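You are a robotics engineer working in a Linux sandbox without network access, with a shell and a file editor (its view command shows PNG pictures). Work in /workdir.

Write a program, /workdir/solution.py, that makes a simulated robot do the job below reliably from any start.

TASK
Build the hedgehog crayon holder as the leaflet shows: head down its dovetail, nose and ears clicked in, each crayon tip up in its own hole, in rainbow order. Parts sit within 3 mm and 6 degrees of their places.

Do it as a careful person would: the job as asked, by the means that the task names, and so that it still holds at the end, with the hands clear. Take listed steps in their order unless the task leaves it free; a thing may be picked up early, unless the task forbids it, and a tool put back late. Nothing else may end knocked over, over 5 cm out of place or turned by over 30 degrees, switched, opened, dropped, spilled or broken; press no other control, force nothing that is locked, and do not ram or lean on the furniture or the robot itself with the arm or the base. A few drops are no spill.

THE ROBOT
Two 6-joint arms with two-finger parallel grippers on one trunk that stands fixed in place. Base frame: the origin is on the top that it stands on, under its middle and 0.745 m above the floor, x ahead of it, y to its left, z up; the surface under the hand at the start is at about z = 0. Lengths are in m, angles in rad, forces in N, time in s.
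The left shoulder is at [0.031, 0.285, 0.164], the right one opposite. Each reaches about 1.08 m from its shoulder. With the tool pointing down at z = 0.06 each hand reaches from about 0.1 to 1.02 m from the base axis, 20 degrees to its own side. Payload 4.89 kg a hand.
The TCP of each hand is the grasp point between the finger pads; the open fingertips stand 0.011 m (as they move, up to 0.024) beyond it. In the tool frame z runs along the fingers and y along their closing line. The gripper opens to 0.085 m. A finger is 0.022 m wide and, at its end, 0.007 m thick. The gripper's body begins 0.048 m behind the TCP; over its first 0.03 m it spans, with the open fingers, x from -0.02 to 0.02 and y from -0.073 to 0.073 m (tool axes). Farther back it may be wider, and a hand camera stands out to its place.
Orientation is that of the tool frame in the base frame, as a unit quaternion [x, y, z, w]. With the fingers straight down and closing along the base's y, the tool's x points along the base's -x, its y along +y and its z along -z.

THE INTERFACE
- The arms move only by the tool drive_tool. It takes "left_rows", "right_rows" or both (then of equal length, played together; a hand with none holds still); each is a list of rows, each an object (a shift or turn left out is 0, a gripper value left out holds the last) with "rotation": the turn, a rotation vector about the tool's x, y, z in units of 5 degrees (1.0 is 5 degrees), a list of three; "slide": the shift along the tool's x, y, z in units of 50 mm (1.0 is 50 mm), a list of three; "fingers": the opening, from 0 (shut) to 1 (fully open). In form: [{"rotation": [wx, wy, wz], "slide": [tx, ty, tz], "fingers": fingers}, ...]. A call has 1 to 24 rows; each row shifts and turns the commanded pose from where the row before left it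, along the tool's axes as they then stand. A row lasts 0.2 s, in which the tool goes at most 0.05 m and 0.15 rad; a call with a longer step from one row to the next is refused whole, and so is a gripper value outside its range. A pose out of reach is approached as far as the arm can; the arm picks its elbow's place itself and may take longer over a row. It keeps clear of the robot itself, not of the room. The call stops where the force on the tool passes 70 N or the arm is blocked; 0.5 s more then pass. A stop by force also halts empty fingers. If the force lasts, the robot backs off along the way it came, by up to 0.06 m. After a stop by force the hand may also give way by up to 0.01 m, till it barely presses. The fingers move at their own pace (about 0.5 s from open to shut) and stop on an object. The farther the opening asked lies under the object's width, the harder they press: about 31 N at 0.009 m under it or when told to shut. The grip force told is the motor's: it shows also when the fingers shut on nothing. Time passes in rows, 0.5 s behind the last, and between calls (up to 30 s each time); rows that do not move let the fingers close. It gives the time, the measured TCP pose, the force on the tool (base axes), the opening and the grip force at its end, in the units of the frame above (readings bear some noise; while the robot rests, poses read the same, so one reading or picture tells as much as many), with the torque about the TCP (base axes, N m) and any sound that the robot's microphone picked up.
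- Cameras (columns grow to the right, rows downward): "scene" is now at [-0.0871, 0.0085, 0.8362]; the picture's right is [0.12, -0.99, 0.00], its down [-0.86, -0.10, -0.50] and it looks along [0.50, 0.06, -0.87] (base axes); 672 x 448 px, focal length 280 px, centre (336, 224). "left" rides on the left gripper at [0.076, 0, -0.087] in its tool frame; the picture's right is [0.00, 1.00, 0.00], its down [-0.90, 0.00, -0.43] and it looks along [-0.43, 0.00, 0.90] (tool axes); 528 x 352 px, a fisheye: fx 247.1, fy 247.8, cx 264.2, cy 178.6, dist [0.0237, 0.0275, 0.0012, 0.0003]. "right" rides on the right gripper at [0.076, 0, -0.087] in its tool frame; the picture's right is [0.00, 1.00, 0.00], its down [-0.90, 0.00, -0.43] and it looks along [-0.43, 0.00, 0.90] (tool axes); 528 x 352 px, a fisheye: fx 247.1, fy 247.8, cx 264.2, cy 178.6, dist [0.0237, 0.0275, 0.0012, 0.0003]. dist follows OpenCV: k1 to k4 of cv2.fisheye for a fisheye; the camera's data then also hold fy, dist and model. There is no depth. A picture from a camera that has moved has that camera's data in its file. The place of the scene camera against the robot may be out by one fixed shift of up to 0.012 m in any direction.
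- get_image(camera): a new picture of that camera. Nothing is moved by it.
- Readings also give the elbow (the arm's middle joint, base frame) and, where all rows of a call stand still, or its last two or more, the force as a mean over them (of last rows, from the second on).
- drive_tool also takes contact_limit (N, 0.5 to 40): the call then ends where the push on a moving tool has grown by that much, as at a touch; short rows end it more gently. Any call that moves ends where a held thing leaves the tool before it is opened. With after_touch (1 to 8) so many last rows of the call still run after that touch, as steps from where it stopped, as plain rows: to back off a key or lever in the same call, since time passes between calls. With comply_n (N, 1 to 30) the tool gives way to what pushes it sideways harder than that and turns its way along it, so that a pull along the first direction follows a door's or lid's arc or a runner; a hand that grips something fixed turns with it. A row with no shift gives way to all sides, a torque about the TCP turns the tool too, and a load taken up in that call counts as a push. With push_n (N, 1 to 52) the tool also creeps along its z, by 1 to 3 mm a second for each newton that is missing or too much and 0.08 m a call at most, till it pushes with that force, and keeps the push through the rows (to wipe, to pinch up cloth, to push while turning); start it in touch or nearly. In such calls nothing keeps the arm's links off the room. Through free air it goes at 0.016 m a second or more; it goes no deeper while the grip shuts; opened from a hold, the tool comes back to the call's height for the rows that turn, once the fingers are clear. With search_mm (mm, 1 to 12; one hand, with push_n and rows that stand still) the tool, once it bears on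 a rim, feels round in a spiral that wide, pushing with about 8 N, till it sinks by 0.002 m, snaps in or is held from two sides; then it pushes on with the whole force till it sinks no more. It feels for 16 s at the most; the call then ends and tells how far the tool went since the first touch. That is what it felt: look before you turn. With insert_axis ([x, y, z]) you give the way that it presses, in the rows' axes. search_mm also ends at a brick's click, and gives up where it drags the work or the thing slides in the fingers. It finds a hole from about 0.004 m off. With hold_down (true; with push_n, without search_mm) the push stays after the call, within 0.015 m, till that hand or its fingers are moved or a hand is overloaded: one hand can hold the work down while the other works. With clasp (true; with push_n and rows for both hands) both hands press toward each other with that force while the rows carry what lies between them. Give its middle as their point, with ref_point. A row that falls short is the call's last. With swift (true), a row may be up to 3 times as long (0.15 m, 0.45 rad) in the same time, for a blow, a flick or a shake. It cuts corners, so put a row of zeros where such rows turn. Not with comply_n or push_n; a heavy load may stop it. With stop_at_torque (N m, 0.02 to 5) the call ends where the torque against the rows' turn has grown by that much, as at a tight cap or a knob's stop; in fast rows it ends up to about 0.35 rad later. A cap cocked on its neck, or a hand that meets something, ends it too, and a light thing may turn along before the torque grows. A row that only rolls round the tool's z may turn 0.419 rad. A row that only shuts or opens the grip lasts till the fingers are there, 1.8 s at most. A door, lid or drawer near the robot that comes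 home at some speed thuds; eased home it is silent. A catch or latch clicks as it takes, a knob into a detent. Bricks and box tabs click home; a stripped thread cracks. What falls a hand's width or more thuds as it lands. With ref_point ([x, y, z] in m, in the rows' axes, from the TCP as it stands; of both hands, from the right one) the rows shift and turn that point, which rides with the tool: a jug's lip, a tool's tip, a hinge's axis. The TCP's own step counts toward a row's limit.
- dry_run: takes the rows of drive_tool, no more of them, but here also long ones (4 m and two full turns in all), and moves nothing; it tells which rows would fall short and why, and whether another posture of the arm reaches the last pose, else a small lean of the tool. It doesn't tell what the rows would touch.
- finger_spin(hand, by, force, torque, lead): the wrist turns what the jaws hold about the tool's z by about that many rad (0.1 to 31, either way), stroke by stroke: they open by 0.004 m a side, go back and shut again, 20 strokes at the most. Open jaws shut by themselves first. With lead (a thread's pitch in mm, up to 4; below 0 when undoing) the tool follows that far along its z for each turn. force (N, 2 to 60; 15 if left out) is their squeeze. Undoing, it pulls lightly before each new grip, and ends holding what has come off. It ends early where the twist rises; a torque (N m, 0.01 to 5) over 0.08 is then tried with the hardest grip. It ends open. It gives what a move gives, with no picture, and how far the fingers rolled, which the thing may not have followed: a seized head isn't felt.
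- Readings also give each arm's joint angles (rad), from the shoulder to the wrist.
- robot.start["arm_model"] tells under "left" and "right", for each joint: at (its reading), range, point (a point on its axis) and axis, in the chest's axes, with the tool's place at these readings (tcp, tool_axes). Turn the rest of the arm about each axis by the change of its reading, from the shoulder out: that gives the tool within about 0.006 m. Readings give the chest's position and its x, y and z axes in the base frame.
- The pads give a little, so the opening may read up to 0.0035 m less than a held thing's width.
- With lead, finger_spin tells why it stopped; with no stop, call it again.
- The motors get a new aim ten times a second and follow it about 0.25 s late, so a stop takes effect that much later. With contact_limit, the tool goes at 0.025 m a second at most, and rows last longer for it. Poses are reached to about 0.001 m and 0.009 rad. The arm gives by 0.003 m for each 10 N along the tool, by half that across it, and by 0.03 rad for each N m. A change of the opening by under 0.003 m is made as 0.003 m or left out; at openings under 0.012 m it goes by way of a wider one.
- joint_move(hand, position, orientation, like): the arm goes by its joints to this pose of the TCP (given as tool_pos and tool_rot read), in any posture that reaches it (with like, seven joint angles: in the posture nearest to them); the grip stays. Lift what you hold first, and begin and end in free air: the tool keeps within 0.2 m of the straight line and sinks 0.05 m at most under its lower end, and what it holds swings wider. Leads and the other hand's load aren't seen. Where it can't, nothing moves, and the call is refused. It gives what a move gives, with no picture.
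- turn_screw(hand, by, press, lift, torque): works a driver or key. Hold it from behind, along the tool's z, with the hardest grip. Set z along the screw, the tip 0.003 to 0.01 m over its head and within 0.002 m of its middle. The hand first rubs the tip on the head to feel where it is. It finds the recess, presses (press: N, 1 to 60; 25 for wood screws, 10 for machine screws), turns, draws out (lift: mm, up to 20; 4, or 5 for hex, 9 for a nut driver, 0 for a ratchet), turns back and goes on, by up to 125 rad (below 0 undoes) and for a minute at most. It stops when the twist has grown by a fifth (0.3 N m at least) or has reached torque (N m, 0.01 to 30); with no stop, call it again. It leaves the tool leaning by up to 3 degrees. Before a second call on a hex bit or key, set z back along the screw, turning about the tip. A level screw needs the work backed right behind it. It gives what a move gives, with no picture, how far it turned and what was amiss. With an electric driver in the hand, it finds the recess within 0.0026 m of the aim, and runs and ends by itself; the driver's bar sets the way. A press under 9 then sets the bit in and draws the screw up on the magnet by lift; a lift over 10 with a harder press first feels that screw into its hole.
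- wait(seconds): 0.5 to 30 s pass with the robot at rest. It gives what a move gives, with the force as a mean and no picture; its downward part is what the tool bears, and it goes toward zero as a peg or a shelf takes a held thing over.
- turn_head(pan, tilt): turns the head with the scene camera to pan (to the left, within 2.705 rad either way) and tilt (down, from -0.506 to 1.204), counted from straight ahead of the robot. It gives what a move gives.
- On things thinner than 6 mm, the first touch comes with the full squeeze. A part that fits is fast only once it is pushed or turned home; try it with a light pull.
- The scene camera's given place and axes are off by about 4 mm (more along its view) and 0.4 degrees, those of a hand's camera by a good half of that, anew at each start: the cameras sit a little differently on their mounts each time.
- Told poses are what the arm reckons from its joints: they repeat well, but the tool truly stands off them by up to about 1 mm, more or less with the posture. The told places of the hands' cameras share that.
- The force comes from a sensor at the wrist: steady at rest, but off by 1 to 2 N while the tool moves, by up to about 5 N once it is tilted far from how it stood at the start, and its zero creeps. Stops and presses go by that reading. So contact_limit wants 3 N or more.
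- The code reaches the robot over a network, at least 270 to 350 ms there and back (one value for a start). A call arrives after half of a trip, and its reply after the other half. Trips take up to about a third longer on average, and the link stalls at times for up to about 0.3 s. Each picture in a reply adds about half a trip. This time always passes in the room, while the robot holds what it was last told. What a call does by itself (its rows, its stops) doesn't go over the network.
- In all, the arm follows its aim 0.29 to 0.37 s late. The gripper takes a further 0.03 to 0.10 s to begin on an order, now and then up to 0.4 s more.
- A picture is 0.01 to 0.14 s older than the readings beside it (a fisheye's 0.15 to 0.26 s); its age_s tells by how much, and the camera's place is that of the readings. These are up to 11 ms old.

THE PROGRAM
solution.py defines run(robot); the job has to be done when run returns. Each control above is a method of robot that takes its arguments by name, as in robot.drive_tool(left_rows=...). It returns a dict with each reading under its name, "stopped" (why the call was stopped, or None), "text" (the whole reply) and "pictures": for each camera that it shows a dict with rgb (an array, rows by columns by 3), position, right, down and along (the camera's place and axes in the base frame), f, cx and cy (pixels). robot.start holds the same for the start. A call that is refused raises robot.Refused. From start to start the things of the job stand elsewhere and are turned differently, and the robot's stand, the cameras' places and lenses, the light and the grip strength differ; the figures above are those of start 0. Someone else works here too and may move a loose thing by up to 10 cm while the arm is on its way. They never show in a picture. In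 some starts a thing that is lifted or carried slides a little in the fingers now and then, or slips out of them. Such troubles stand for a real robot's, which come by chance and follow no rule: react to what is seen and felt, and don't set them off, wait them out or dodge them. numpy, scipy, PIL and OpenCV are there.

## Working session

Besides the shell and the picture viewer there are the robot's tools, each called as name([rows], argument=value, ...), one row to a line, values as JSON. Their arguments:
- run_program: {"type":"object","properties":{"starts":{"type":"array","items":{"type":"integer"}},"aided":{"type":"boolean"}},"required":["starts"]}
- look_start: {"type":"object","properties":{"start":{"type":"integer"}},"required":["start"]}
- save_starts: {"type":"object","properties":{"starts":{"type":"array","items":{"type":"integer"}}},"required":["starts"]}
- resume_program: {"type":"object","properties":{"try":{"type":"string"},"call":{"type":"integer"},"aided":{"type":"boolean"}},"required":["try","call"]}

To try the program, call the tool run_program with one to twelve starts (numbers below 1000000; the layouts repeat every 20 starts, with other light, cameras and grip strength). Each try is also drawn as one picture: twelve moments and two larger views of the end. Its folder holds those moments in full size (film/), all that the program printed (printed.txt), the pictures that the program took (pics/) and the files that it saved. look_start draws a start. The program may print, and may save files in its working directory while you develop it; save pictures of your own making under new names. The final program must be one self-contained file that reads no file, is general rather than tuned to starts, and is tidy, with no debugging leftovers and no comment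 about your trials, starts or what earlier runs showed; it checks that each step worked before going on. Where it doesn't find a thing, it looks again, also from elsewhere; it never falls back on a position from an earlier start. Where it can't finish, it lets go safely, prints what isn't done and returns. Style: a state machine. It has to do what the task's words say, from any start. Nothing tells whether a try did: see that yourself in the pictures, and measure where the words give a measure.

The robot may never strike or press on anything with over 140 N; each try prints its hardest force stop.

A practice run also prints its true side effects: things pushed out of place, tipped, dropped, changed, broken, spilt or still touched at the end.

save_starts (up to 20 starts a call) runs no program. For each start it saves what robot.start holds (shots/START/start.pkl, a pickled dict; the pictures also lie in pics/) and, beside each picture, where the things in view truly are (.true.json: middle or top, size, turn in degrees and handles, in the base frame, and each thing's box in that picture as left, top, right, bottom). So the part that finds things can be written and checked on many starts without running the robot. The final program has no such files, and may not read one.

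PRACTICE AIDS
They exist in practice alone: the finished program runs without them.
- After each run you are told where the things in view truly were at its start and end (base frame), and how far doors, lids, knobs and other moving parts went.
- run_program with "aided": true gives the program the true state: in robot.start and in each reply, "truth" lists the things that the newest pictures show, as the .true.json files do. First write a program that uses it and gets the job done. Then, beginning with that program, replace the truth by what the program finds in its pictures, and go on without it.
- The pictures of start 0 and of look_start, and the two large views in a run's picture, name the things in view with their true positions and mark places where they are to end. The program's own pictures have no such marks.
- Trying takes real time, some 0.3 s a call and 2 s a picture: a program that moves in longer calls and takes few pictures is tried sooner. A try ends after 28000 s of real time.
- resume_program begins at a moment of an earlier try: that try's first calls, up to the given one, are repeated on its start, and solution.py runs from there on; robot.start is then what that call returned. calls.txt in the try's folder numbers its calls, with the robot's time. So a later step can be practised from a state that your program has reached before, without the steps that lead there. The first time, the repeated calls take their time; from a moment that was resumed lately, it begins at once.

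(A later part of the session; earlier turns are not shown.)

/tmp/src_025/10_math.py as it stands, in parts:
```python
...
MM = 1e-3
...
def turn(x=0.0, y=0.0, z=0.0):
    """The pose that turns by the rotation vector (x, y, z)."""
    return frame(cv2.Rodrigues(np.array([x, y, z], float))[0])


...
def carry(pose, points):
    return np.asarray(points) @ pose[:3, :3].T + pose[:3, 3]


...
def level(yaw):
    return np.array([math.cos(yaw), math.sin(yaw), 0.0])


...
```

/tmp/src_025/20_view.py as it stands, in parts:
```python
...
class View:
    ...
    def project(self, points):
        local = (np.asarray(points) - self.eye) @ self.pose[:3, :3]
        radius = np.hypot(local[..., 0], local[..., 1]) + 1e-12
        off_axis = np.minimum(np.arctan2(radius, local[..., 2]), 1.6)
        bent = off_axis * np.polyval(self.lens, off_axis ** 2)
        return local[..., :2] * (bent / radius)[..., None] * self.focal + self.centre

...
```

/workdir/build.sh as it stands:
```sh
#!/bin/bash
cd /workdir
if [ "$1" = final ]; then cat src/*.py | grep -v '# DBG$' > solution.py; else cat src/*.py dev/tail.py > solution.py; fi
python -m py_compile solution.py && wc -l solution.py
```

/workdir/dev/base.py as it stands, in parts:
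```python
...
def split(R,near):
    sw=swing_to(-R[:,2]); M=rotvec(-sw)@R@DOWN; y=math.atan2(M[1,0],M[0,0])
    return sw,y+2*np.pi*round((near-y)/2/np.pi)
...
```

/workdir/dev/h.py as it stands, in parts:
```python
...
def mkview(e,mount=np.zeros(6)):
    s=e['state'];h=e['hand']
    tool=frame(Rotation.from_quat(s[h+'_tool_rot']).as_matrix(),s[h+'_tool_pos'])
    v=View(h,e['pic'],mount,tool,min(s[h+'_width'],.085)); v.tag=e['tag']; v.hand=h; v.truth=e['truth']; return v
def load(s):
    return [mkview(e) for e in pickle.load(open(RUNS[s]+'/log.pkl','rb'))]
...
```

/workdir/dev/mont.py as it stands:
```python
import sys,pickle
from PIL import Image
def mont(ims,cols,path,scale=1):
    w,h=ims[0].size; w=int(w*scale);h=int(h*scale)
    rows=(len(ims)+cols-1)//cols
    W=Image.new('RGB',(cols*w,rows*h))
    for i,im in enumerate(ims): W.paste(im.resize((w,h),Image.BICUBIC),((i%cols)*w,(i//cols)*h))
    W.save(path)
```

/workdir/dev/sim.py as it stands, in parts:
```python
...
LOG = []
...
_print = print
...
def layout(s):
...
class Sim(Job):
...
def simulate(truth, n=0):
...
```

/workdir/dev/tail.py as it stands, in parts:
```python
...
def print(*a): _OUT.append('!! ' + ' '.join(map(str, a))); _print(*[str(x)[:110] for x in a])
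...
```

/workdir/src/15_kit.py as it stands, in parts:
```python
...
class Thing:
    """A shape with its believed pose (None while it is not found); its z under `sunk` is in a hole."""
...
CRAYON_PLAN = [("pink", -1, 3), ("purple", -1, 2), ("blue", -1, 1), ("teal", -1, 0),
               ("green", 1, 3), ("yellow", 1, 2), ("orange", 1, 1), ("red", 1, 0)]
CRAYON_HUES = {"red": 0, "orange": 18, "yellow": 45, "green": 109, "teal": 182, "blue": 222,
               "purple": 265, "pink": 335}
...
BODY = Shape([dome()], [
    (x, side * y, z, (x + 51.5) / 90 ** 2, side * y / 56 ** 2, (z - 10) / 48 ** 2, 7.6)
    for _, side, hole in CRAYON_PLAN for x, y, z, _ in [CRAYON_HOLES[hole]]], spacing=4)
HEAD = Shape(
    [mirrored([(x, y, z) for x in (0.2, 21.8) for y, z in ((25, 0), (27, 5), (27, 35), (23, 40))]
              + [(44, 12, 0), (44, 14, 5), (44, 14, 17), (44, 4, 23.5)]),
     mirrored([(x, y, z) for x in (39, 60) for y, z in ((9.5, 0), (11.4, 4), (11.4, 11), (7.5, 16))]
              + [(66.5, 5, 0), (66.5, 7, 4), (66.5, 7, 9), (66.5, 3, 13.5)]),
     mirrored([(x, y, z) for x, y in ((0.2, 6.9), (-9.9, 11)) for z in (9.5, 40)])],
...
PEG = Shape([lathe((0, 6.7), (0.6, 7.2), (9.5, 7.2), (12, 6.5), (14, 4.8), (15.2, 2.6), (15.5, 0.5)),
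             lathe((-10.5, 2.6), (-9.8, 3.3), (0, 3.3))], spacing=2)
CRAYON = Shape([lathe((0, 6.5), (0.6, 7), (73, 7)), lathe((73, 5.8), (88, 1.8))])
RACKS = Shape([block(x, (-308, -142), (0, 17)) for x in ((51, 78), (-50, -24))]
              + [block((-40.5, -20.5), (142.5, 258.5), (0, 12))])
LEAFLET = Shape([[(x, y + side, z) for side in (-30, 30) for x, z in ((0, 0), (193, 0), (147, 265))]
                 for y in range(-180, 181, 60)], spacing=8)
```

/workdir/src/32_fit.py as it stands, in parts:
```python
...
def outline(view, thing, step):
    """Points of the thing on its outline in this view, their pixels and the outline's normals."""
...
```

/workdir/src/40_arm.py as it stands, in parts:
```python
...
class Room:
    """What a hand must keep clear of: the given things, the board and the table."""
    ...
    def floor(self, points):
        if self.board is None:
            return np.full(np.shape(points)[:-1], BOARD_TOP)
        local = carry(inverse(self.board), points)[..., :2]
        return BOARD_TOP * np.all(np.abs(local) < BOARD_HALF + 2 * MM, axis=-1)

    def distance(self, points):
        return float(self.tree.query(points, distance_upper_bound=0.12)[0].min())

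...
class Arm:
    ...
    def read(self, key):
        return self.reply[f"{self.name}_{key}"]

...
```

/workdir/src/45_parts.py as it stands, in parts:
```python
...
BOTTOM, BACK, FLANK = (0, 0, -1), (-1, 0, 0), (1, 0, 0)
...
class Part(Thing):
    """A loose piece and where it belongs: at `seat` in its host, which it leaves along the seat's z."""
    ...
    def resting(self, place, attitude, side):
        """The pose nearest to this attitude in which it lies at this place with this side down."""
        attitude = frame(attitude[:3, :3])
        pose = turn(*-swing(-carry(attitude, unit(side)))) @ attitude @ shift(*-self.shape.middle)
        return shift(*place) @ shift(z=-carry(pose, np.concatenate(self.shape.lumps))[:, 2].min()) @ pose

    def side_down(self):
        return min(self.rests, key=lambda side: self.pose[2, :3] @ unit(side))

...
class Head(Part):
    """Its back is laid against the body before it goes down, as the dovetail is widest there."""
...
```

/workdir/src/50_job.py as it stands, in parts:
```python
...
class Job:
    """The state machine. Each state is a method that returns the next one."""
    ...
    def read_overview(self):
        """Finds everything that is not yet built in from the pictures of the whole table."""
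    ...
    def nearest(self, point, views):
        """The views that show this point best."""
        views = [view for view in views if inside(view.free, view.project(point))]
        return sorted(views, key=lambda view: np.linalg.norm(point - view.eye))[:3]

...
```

```bash
cd /workdir && sed -n 59,70p runs/025_start27/dbg.txt | cut -c1-100; cat > dev/o9.py <<'EOF'
exec(open('/workdir/dev/h.py').read())
L = pickle.load(open('runs/025_start27/log.pkl', 'rb'))
class Fake: start = pickle.load(open('/workdir/shots/0/start.pkl','rb'))
DBG = lambda *a, thing=None, views=None: print(*a, '' if thing is None else (thing.middle / MM).round(1))
a, b = int(sys.argv[1]), int(sys.argv[2])
j = Job(Fake); D = dict(L[a]['things'])
for t in (j.racks, j.leaflet, j.body, *j.parts): t.pose = D.get(t.name)
j.overview = [mkview(e, e['mount']) for e in L[a:b]]
t = time.time(); j.read_overview(); print(time.time() - t)
print([(t['centre'], t['yaw'], t['tilt']) for e in L[a:b] for t in e['truth'] if 'head' in t['name']][:1])
h = j.head; print(h.pose, h.side_down(), carry(h.pose, (HEAD.skin.min(axis=0) + HEAD.skin.max(axis=0)) / 2) / MM)
ims = []
for v in j.nearest(h.middle, j.overview):
    N, S = 100, 4
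    c = np.clip(v.project(h.middle).round().astype(int) - N // 2, 0, (528 - N, 352 - N))
    im = cv2.resize(v.image[c[1]:c[1] + N, c[0]:c[0] + N].astype(np.uint8), None, fx=S, fy=S, interpolation=cv2.INTER_CUBIC)
    for p in outline(v, h, 3)[1]: cv2.circle(im, tuple(((p - c + .5) * S - .5).round().astype(int).tolist()), 1, (0, 255, 0), -1)
    ims.append(im)
cv2.imwrite('/workdir/v/a.png', np.hstack(ims)[..., ::-1])
EOF
grep -n -m3 "pic" <(sed -n 59,70p runs/025_start27/dbg.txt)
```

```text
-- survey head left 175 #81
   pic 20 (call 85)
   pic 21 (call 88)
   pic 22 (call 91)
   pic 23 (call 94)
   pic 24 (call 99)
   pic 25 (call 102)
   pic 26 (call 105)
   pic 27 (call 108)
  match body 0.82  [364.8 -27.9  38. ] yaw 89.9 err [-0.2  1.1 -0. ] T -90.0 0
  match head 0.14  [589.2  63.5  29. ] yaw -7.4 err [ 218.2 -140.5    6. ] T -59.0 151
  match board 0.64  [359.6 -24.3  17.5] yaw 0.0 err [ 14.6 -24.3   4.5] T -90.0 0
2:   pic 20 (call 85)
3:   pic 21 (call 88)
4:   pic 22 (call 91)
```

```bash
cd /workdir && python dev/o9.py 20 28 2>&1 | cut -c1-170
```

```text
  match body 0.82  [364.6 -19.9  31.4]
  match head 0.15  [582.5  64.9  26.3]
  match board 0.64  [ 349.9 -139.    17.3]
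  toppled [0.38 0.2  0.01] 0.75 [-0.51 -0.   -0.86] 
  knob [0.47 0.12 0.02] 0.44 0.90 red 0.62 
  knob [0.47 0.04 0.02] 0.43 0.86 red 0.64 
  knob [0.35 0.34 0.02] 0.43 0.85 red 0.04 
  knob [0.15 0.33 0.01] 0.34 0.39 red 0.28 
  knob [0.28 0.47 0.01] 0.20 0.28 red 0.22 
  knob [ 0.5  -0.33  0.01] 0.16 0.37 red 0.26 
24.47132682800293
[([0.371, 0.204, 0.023], -59.0, 151)]
[[-0.45  0.85  0.27  0.38]
 [ 0.73  0.52 -0.43  0.19]
 [-0.51 -0.   -0.86  0.05]
 [ 0.    0.    0.    1.  ]] (0.51, 0, 0.86) [371.39 205.03  22.89]
```

View /workdir/v/a.png

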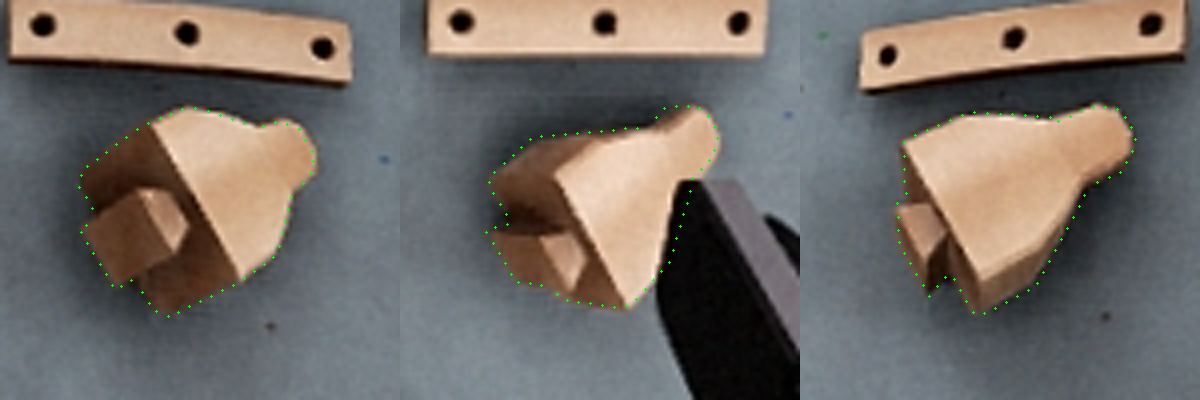

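```bash
cd /workdir && cat > dev/sim2.py <<'EOF'
__name__ = 'x'
exec(open('/workdir/dev/sim.py').read())
def toppled(seed):
    rng = np.random.default_rng(seed); o = layout(seed % 20)
    shapes = dict(board=RACKS, leaflet=LEAFLET, body=BODY, head=HEAD, nose=PEG); shapes.update({'left ear': PEG, 'right ear': PEG}); shapes.update({k: CRAYON for k in CRAYON_HUES})
    n = 'head' if seed < 1000 else CRAYON_PLAN[seed % 8][0]
    side = Head.rests[1 + seed % 9] if n == 'head' else FLANK
    room = Room([Thing(k, shapes[k], p) for k, p in o.items() if k != n], o['board'])
    for _ in range(300):
        a = rng.uniform(0, 1); c0 = carry(o[n], shapes[n].middle) * a + (1 - a) * o['body'][:3, 3]
        c = c0 + level(rng.uniform(0, 7)) * rng.uniform(0, .1); yaw = rng.uniform(0, 7)
        c[2] = room.floor(c)
        p = Part.resting(Thing('', shapes[n]), c, turn(z=yaw), side)
        sk = carry(p, shapes[n].skin)
        if room.distance(sk) > .003 and np.ptp(room.floor(sk)) == 0: o[n] = p; break
    return o, n, side
_review = Sim.accept
def one2(s):
    o, n, side = toppled(s)
    def accept(self):
        r = _review(self)
        if self.part.name == n:
            for p in self.parts: p.home = True
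            return None
        return r
    Sim.accept = accept
    if n != 'head':
        def begin(self):
            self.read_overview()
            for p in self.parts:
                if p.name == n: break
                p.pose, p.home = p.goal, True
            for a in self.arms: a.calibrated = True
            return Job.begin(self)
        Sim.begin = begin
    r = simulate(o, s % 20)
    return '%3d %s ' % (s, side if n == 'head' else n) + r + ' ' + ' '.join(l.split(']')[0][6:] + ']' for l in LOG if l.startswith('  lay') and n == 'head')
from multiprocessing import Pool
import __main__
one2.__module__ = '__main__'
__main__.one2 = one2
with Pool(2) as p:
    for l in p.imap(one2, eval('list(%s)' % sys.argv[1])): _print(l[:400], flush=True)
EOF
time timeout 550 python dev/sim2.py "range(18)" 2>&1 | sed 's/ASIDE:/a:/g; s/  */ /g' | cut -c1-220
```

```text
 0 (-1, 0, 0) 182 2 a:heL heL <OK> [ 0. 0. -1.]
 1 (0.51, 0, 0.86) 282 9 a:leeaL a:heL a:heL a:heL heL <OK> [1 0 0] [0.51 0. 0.86] [ 0.9 0. -1. ] [ 0. 0. -1.]
 2 (0.02, 0, 1) 267 8 a:rieaL a:heL a:heL a:heL heL <OK> [1 0 0] [-1 0 0] [-0.27 0. -1. ] [ 0. 0. -1.]
 3 (0.38, 0.93, 0) 237 5 a:rieaR a:heL heL <OK> [1 0 0] [ 0.58 0. -1. ]
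 4 (0.38, -0.93, 0) 220 6 a:leeaL a:heL heL <OK> [1 0 0] [ 0.58 0. -1. ]
 5 (0, 1, 0) 176 2 a:heL heL <OK> [ 1.38 0. -1. ]
 6 (0, -1, 0) 223 6 a:rieaL a:heL heL <OK> [1 0 0] [ 0. 0. -1.]
 7 (-0.85, 0.53, 0) 191 2 a:heL heL <OK> [ 0. 0. -1.]
 8 (-0.85, -0.53, 0) 185 2 a:heL heL <OK> [-0.27 0. -1. ]
 9 (-1, 0, 0) 179 2 a:heL heL <OK> [-0.27 0. -1. ]
 10 (0.51, 0, 0.86) 227 4 a:heL a:heL heL <OK> [0.51 0. 0.86] [ 1.38 0. -1. ]
 11 (0.02, 0, 1) 293 12 a:noL a:rieaL a:heL a:heL heL <OK> [1 0 0] [1 0 0] [-1 0 0] [ 0. 0. -1.]
 12 (0.38, 0.93, 0) 173 2 a:heL heL <OK> [ 1.38 0. -1. ]
 13 (0.38, -0.93, 0) 178 2 a:heL heL <OK> [ 1.38 0. -1. ]
 14 (0, 1, 0) 227 11 a:heL a:heL heL <OK> [-1 0 0] [ 0. 0. -1.]
 15 (0, -1, 0) 210 5 a:rieaL a:heL heL <OK> [1 0 0] [ 0. 0. -1.]
 16 (-0.85, 0.53, 0) 212 6 a:leeaL a:heL heL <OK> [1 0 0] [-0.27 0. -1. ]
 17 (-0.85, -0.53, 0) 182 2 a:heL heL <OK> [ 0. 0. -1.]
real	0m52.661s
user	1m36.371s
sys	0m0.402s
```

```bash
cd /workdir && time timeout 550 python dev/sim2.py "list(range(18,72))+list(range(1000,1024))" 2>&1 | sed 's/ASIDE:/a:/g; s/  */ /g; s/\[1 0 0\]//g' | cut -c1-150
```

```text
 18 (-1, 0, 0) 180 2 a:heL heL <OK> [ 0. 0. -1.]
 19 (0.51, 0, 0.86) 199 2 a:heL heR <OK> [ 1.38 0. -1. ]
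 20 (0.02, 0, 1) 220 2 a:heL a:heL heL <OK> [-1 0 0] [ 0. 0. -1.]
 21 (0.38, 0.93, 0) 209 5 a:leeaL a:heL heL <OK>  [ 0.58 0. -1. ]
 22 (0.38, -0.93, 0) 212 5 a:rieaL a:heL heL <OK>  [ 0.9 0. -1. ]
 23 (0, 1, 0) 218 4 a:rieaL a:heL heL <OK>  [ 0. 0. -1.]
 24 (0, -1, 0) 293 8 a:leeaL a:heL a:heL a:heL heL <OK>  [ 0.38 -0.93 0. ] [ 0.58 0. -1. ] [ 0. 0. -1.]
 25 (-0.85, 0.53, 0) 189 2 a:heL heL <OK> [ 0. 0. -1.]
 26 (-0.85, -0.53, 0) 210 5 a:rieaL a:heL heL <OK>  [ 0. 0. -1.]
 27 (-1, 0, 0) 181 2 a:heL heL <OK> [ 0. 0. -1.]
 28 (0.51, 0, 0.86) 222 3 a:heL a:heL heL <OK> [0.51 0. 0.86] [ 0.9 0. -1. ]
 29 (0.02, 0, 1) 230 3 a:heL a:heL heL <OK> [-1 0 0] [ 0. 0. -1.]
 30 (0.38, 0.93, 0) 204 2 a:heR heR <OK> [ 0.9 0. -1. ]
 31 (0.38, -0.93, 0) 281 9 a:noL a:rieaL a:heL a:heL heL <OK>   [ 0.58 0. -1. ] [ 0. 0. -1.]
 32 (0, 1, 0) 178 2 a:heL heL <OK> [ 0. 0. -1.]
 33 (0, -1, 0) 174 1 a:heL heL <OK> [ 0.9 0. -1. ]
 34 (-0.85, 0.53, 0) 183 2 a:heL heL <OK> [-0.27 0. -1. ]
 35 (-0.85, -0.53, 0) 215 5 a:rieaL a:heL heL <OK>  [ 0.27 0. -1. ]
 36 (-1, 0, 0) 216 6 a:leeaL a:heL heL <OK>  [ 0. 0. -1.]
 37 (0.51, 0, 0.86) 226 3 a:heL a:heL heL <OK> [0.51 0. 0.86] [ 0.9 0. -1. ]
 38 (0.02, 0, 1) 231 4 a:heL a:heL heL <OK> [-1 0 0] [ 0. 0. -1.]
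 39 (0.38, 0.93, 0) 423 58 a:rieaL a:rieaL a:rieaL a:rieaL a:rieaL a:rieaL a:rieaL a:rieaL a:rieaL a:rieaL a:rieaL a:rieaL <Not done: head, nose, left
 40 (0.38, -0.93, 0) 182 2 a:heL heL <OK> [ 0.9 0. -1. ]
 41 (0, 1, 0) 214 6 a:leeaL a:heL heL <OK>  [ 0. 0. -1.]
 42 (0, -1, 0) 280 8 a:rieaL a:heL a:heL a:heL heL <OK>  [-1 0 0] [ 0. 0. -1.] [ 0. 0. -1.]
 43 (-0.85, 0.53, 0) 213 4 a:rieaL a:heL heL <OK>  [ 0. 0. -1.]
 44 (-0.85, -0.53, 0) 218 6 a:leeaL a:heL heL <OK>  [ 0. 0. -1.]
 45 (-1, 0, 0) 183 2 a:heL heL <OK> [ 0. 0. -1.]
 46 (0.51, 0, 0.86) 215 5 a:rieaL a:heL heL <OK>  [ 0.9 0. -1. ]
 47 (0.02, 0, 1) 223 3 a:heL a:heL heL <OK> [-1 0 0] [ 0. 0. -1.]
 48 (0.38, 0.93, 0) 178 2 a:heL heL <OK> [ 1.38 0. -1. ]
 49 (0.38, -0.93, 0) 183 2 a:heL heL <OK> [ 0.9 0. -1. ]
 50 (0, 1, 0) 197 2 a:heR heR <OK> [ 0. 0. -1.]
 51 (0, -1, 0) 751 22 a:noL a:rieaL a:heR a:heR a:heR a:heR a:heR a:heR a:heR a:heR a:heR a:heR <Not done: head, nose, left ear, right ear, pink, purp
 52 (-0.85, 0.53, 0) 178 1 a:heL heL <OK> [ 0. 0. -1.]
 53 (-0.85, -0.53, 0) 183 2 a:heL heL <OK> [-0.27 0. -1. ]
 54 (-1, 0, 0) 213 2 a:heR heL <OK> [ 0. 0. -1.]
 55 (0.51, 0, 0.86) 212 6 a:rieaL a:heL heL <OK>  [ 0.9 0. -1. ]
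 56 (0.02, 0, 1) 323 8 a:leeaL a:heR <head: there is no free place to look from> a:heR heL <OK>  [0.51 0. 0.86] [ 1.38 0. -1. ]
 57 (0.38, 0.93, 0) 171 1 a:heL heL <OK> [ 0.9 0. -1. ]
 58 (0.38, -0.93, 0) 184 2 a:heL heL <OK> [ 0.58 0. -1. ]
 59 (0, 1, 0) 302 5 a:heR <head: there is no free place to look from> a:heL a:heL heL <OK> [-1 0 0] [ 0. 0. -1.] [ 0. 0. -1.]
 60 (0, -1, 0) 183 2 a:heL heL <OK> [ 0. 0. -1.]
 61 (-0.85, 0.53, 0) 219 5 a:leeaL a:heL heL <OK>  [-0.27 0. -1. ]
 62 (-0.85, -0.53, 0) 211 5 a:rieaL a:heL heL <OK>  [-0.27 0. -1. ]
 63 (-1, 0, 0) 216 5 a:rieaL a:heL heL <OK>  [ 0. 0. -1.]
 64 (0.51, 0, 0.86) 280 8 a:leeaL a:heL a:heL a:heL heL <OK>  [0.51 0. 0.86] [ 0.9 0. -1. ] [ 0. 0. -1.]
 65 (0.02, 0, 1) 223 3 a:heL a:heL heL <OK> [-1 0 0] [ 0. 0. -1.]
 66 (0.38, 0.93, 0) 214 6 a:rieaL a:heL heL <OK>  [ 0.58 0. -1. ]
 67 (0.38, -0.93, 0) 180 2 a:heL heL <OK> [ 0.9 0. -1. ]
 68 (0, 1, 0) 177 2 a:heL heL <OK> [ 0. 0. -1.]
 69 (0, -1, 0) 190 2 a:heL heL <OK> [ 0.9 0. -1. ]
 70 (-0.85, 0.53, 0) 200 2 a:heL heR <OK> [ 0. 0. -1.]
 71 (-0.85, -0.53, 0) 652 36 a:noL <right ear: there is no room to take hold of it> <right ear: there is no room to take hold of it> <right ear: there
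1000 pink 156 4 a:piR piL <OK> 
1001 purple 580 3 <purple: there is no free place to look from> <purple: there is no free place to look from> <purple: there is no free place to look 
1002 blue 461 3 <blue: there is no free place to look from> <blue: there is no free place to look from> <blue: there is no free place to look from> <b
1003 teal 152 3 a:teL teL <OK> 
1004 green 143 3 a:grR grR <OK> 
1005 yellow 675 34 <yellow: there is no room to take hold of it> <yellow: there is no room to take hold of it> <yellow: there is no room to take hold 
1006 orange 99 0 orR <OK> 
1007 red 104 1 reR <OK> 
1008 pink 143 2 a:piL piL <OK> 
1009 purple 141 3 a:puL puL <OK> 
1010 blue 649 29 <blue: there is no room to take hold of it> <blue: there is no room to take hold of it> <blue: there is no room to take hold of it> <
1011 teal 202 7 a:teR <teal: there is no free place to look from> teR <OK> 
1012 green 146 3 a:grR grR <OK> 
1013 yellow 148 3 a:yeR yeR <OK> 
1014 orange 213 12 a:orR <orange: there is no free place to look from> orL <OK> 
1015 red 161 5 a:reR reL <OK> 
1016 pink 138 4 a:piR piR <OK> 
1017 purple 169 4 a:puL puR <OK> 
1018 blue 689 34 <blue: there is no room to take hold of it> <blue: there is no room to take hold of it> <blue: there is no room to take hold of it> <
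1019 teal 215 3 a:teR <teal: there is no free place to look from> teR <OK> 
1020 green 106 1 grR <OK> 
1021 yellow 726 36 <yellow: there is no room to take hold of it> <yellow: there is no room to take hold of it> <yellow: there is no room to take hold 
1022 orange 157 5 a:orR orL <OK> 
1023 red 118 1 reL <OK> 
real	4m38.456s
user	8m47.913s
sys	0m19.800s
```

```bash
cd /workdir && cat dev/o8.py; cat > dev/o10.py <<'EOF'
src = open('/workdir/dev/sim2.py').read().split('from multiprocessing')[0]
exec(src)
shapes = dict(board=RACKS, leaflet=LEAFLET, body=BODY, head=HEAD, nose=PEG); shapes.update({'left ear': PEG, 'right ear': PEG}); shapes.update({k: CRAYON for k in CRAYON_HUES})
ims = []
for s in eval('list(%s)' % sys.argv[1]):
    o, n, side = toppled(s)
    im = np.full((300, 450, 3), 255, np.uint8)
    P = lambda p: np.c_[(0.45 - p[:, 1]) * 500, (0.7 - p[:, 0]) * 500].astype(np.int32)
    cv2.polylines(im, [P(carry(o['board'], [(-.155, -.37, 0), (.155, -.37, 0), (.155, .37, 0), (-.155, .37, 0)]))], True, (0, 0, 0))
    for k, p in o.items():
        for l in shapes[k].lumps: cv2.polylines(im, [cv2.convexHull(P(carry(p, l)))], True, (0, 0, 255) if k == n else (120, 80, 0))
    cv2.putText(im, str(s), (5, 20), 0, .6, (0, 0, 0)); ims.append(im)
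while len(ims) % 3: ims.append(ims[0] * 0)
cv2.imwrite('/workdir/v/a.png', np.vstack([np.hstack(ims[i:i + 3]) for i in range(0, len(ims), 3)]))
EOF
python dev/o10.py "[39,51,71,1001,1002,1005,1010,1018,1021]"
```

```text
exec(open('/workdir/dev/sim.py').read().split("if __name__")[0])
S = eval(sys.argv[1]); ims = []
shapes = dict(board=RACKS, leaflet=LEAFLET, body=BODY, head=HEAD, nose=PEG); shapes.update({'left ear': PEG, 'right ear': PEG}); shapes.update({k: CRAYON for k in CRAYON_HUES})
for s in S:
    o = layout(s) if s < 20 else scatter(s); im = np.full((330, 400, 3), 255, np.uint8)
    px = lambda P: np.round(np.c_[(o['board'][1, 3] + .39 - P[:, 1]) * 720, (o['board'][0, 3] + .26 - P[:, 0]) * 720]).astype(np.int32)
    cv2.polylines(im, [px(carry(o['board'], np.array([(1, 1, 0), (1, -1, 0), (-1, -1, 0), (-1, 1, 0)]) * (.155, .37, 0)))], True, (150,) * 3)
    for n, p in o.items():
        for l in shapes[n].lumps: cv2.fillConvexPoly(im, cv2.convexHull(px(carry(p, l))), {'nose': (0, 0, 0), 'left ear': (0, 0, 255), 'right ear': (255, 0, 0), 'head': (0, 180, 220)}.get(n, (170, 170, 170)))
    cv2.putText(im, str(s), (5, 322), 0, .6, (0, 0, 0)); ims.append(im)
while len(ims) % 3: ims.append(ims[0] * 0)
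cv2.imwrite('/workdir/v/a.png', np.vstack([np.hstack(ims[i:i + 3]) for i in range(0, len(ims), 3)]))
```

View /workdir/v/a.png

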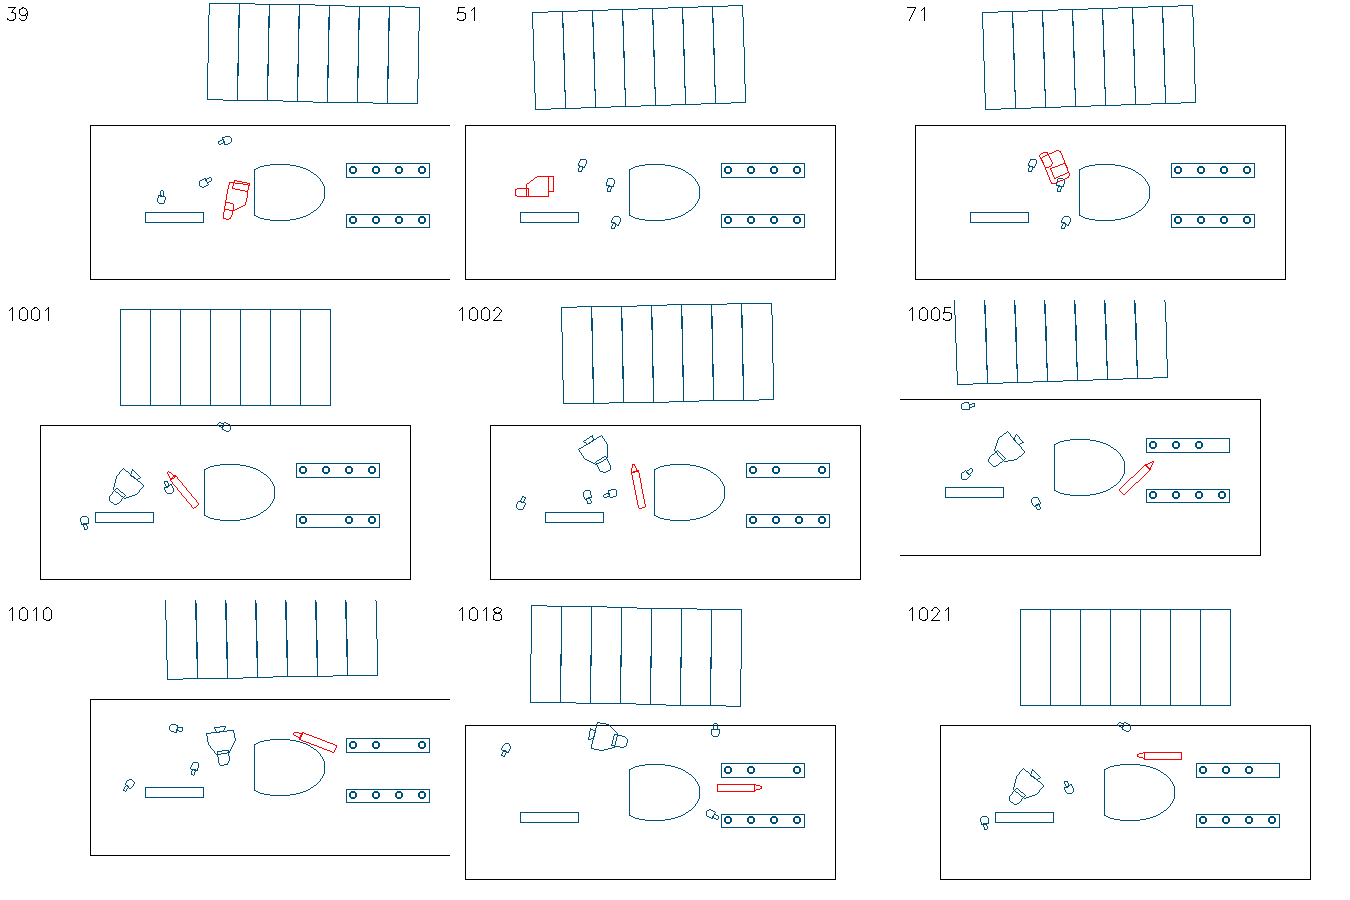

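```bash
cd /workdir && ./build.sh
```

```text
1723 solution.py
```

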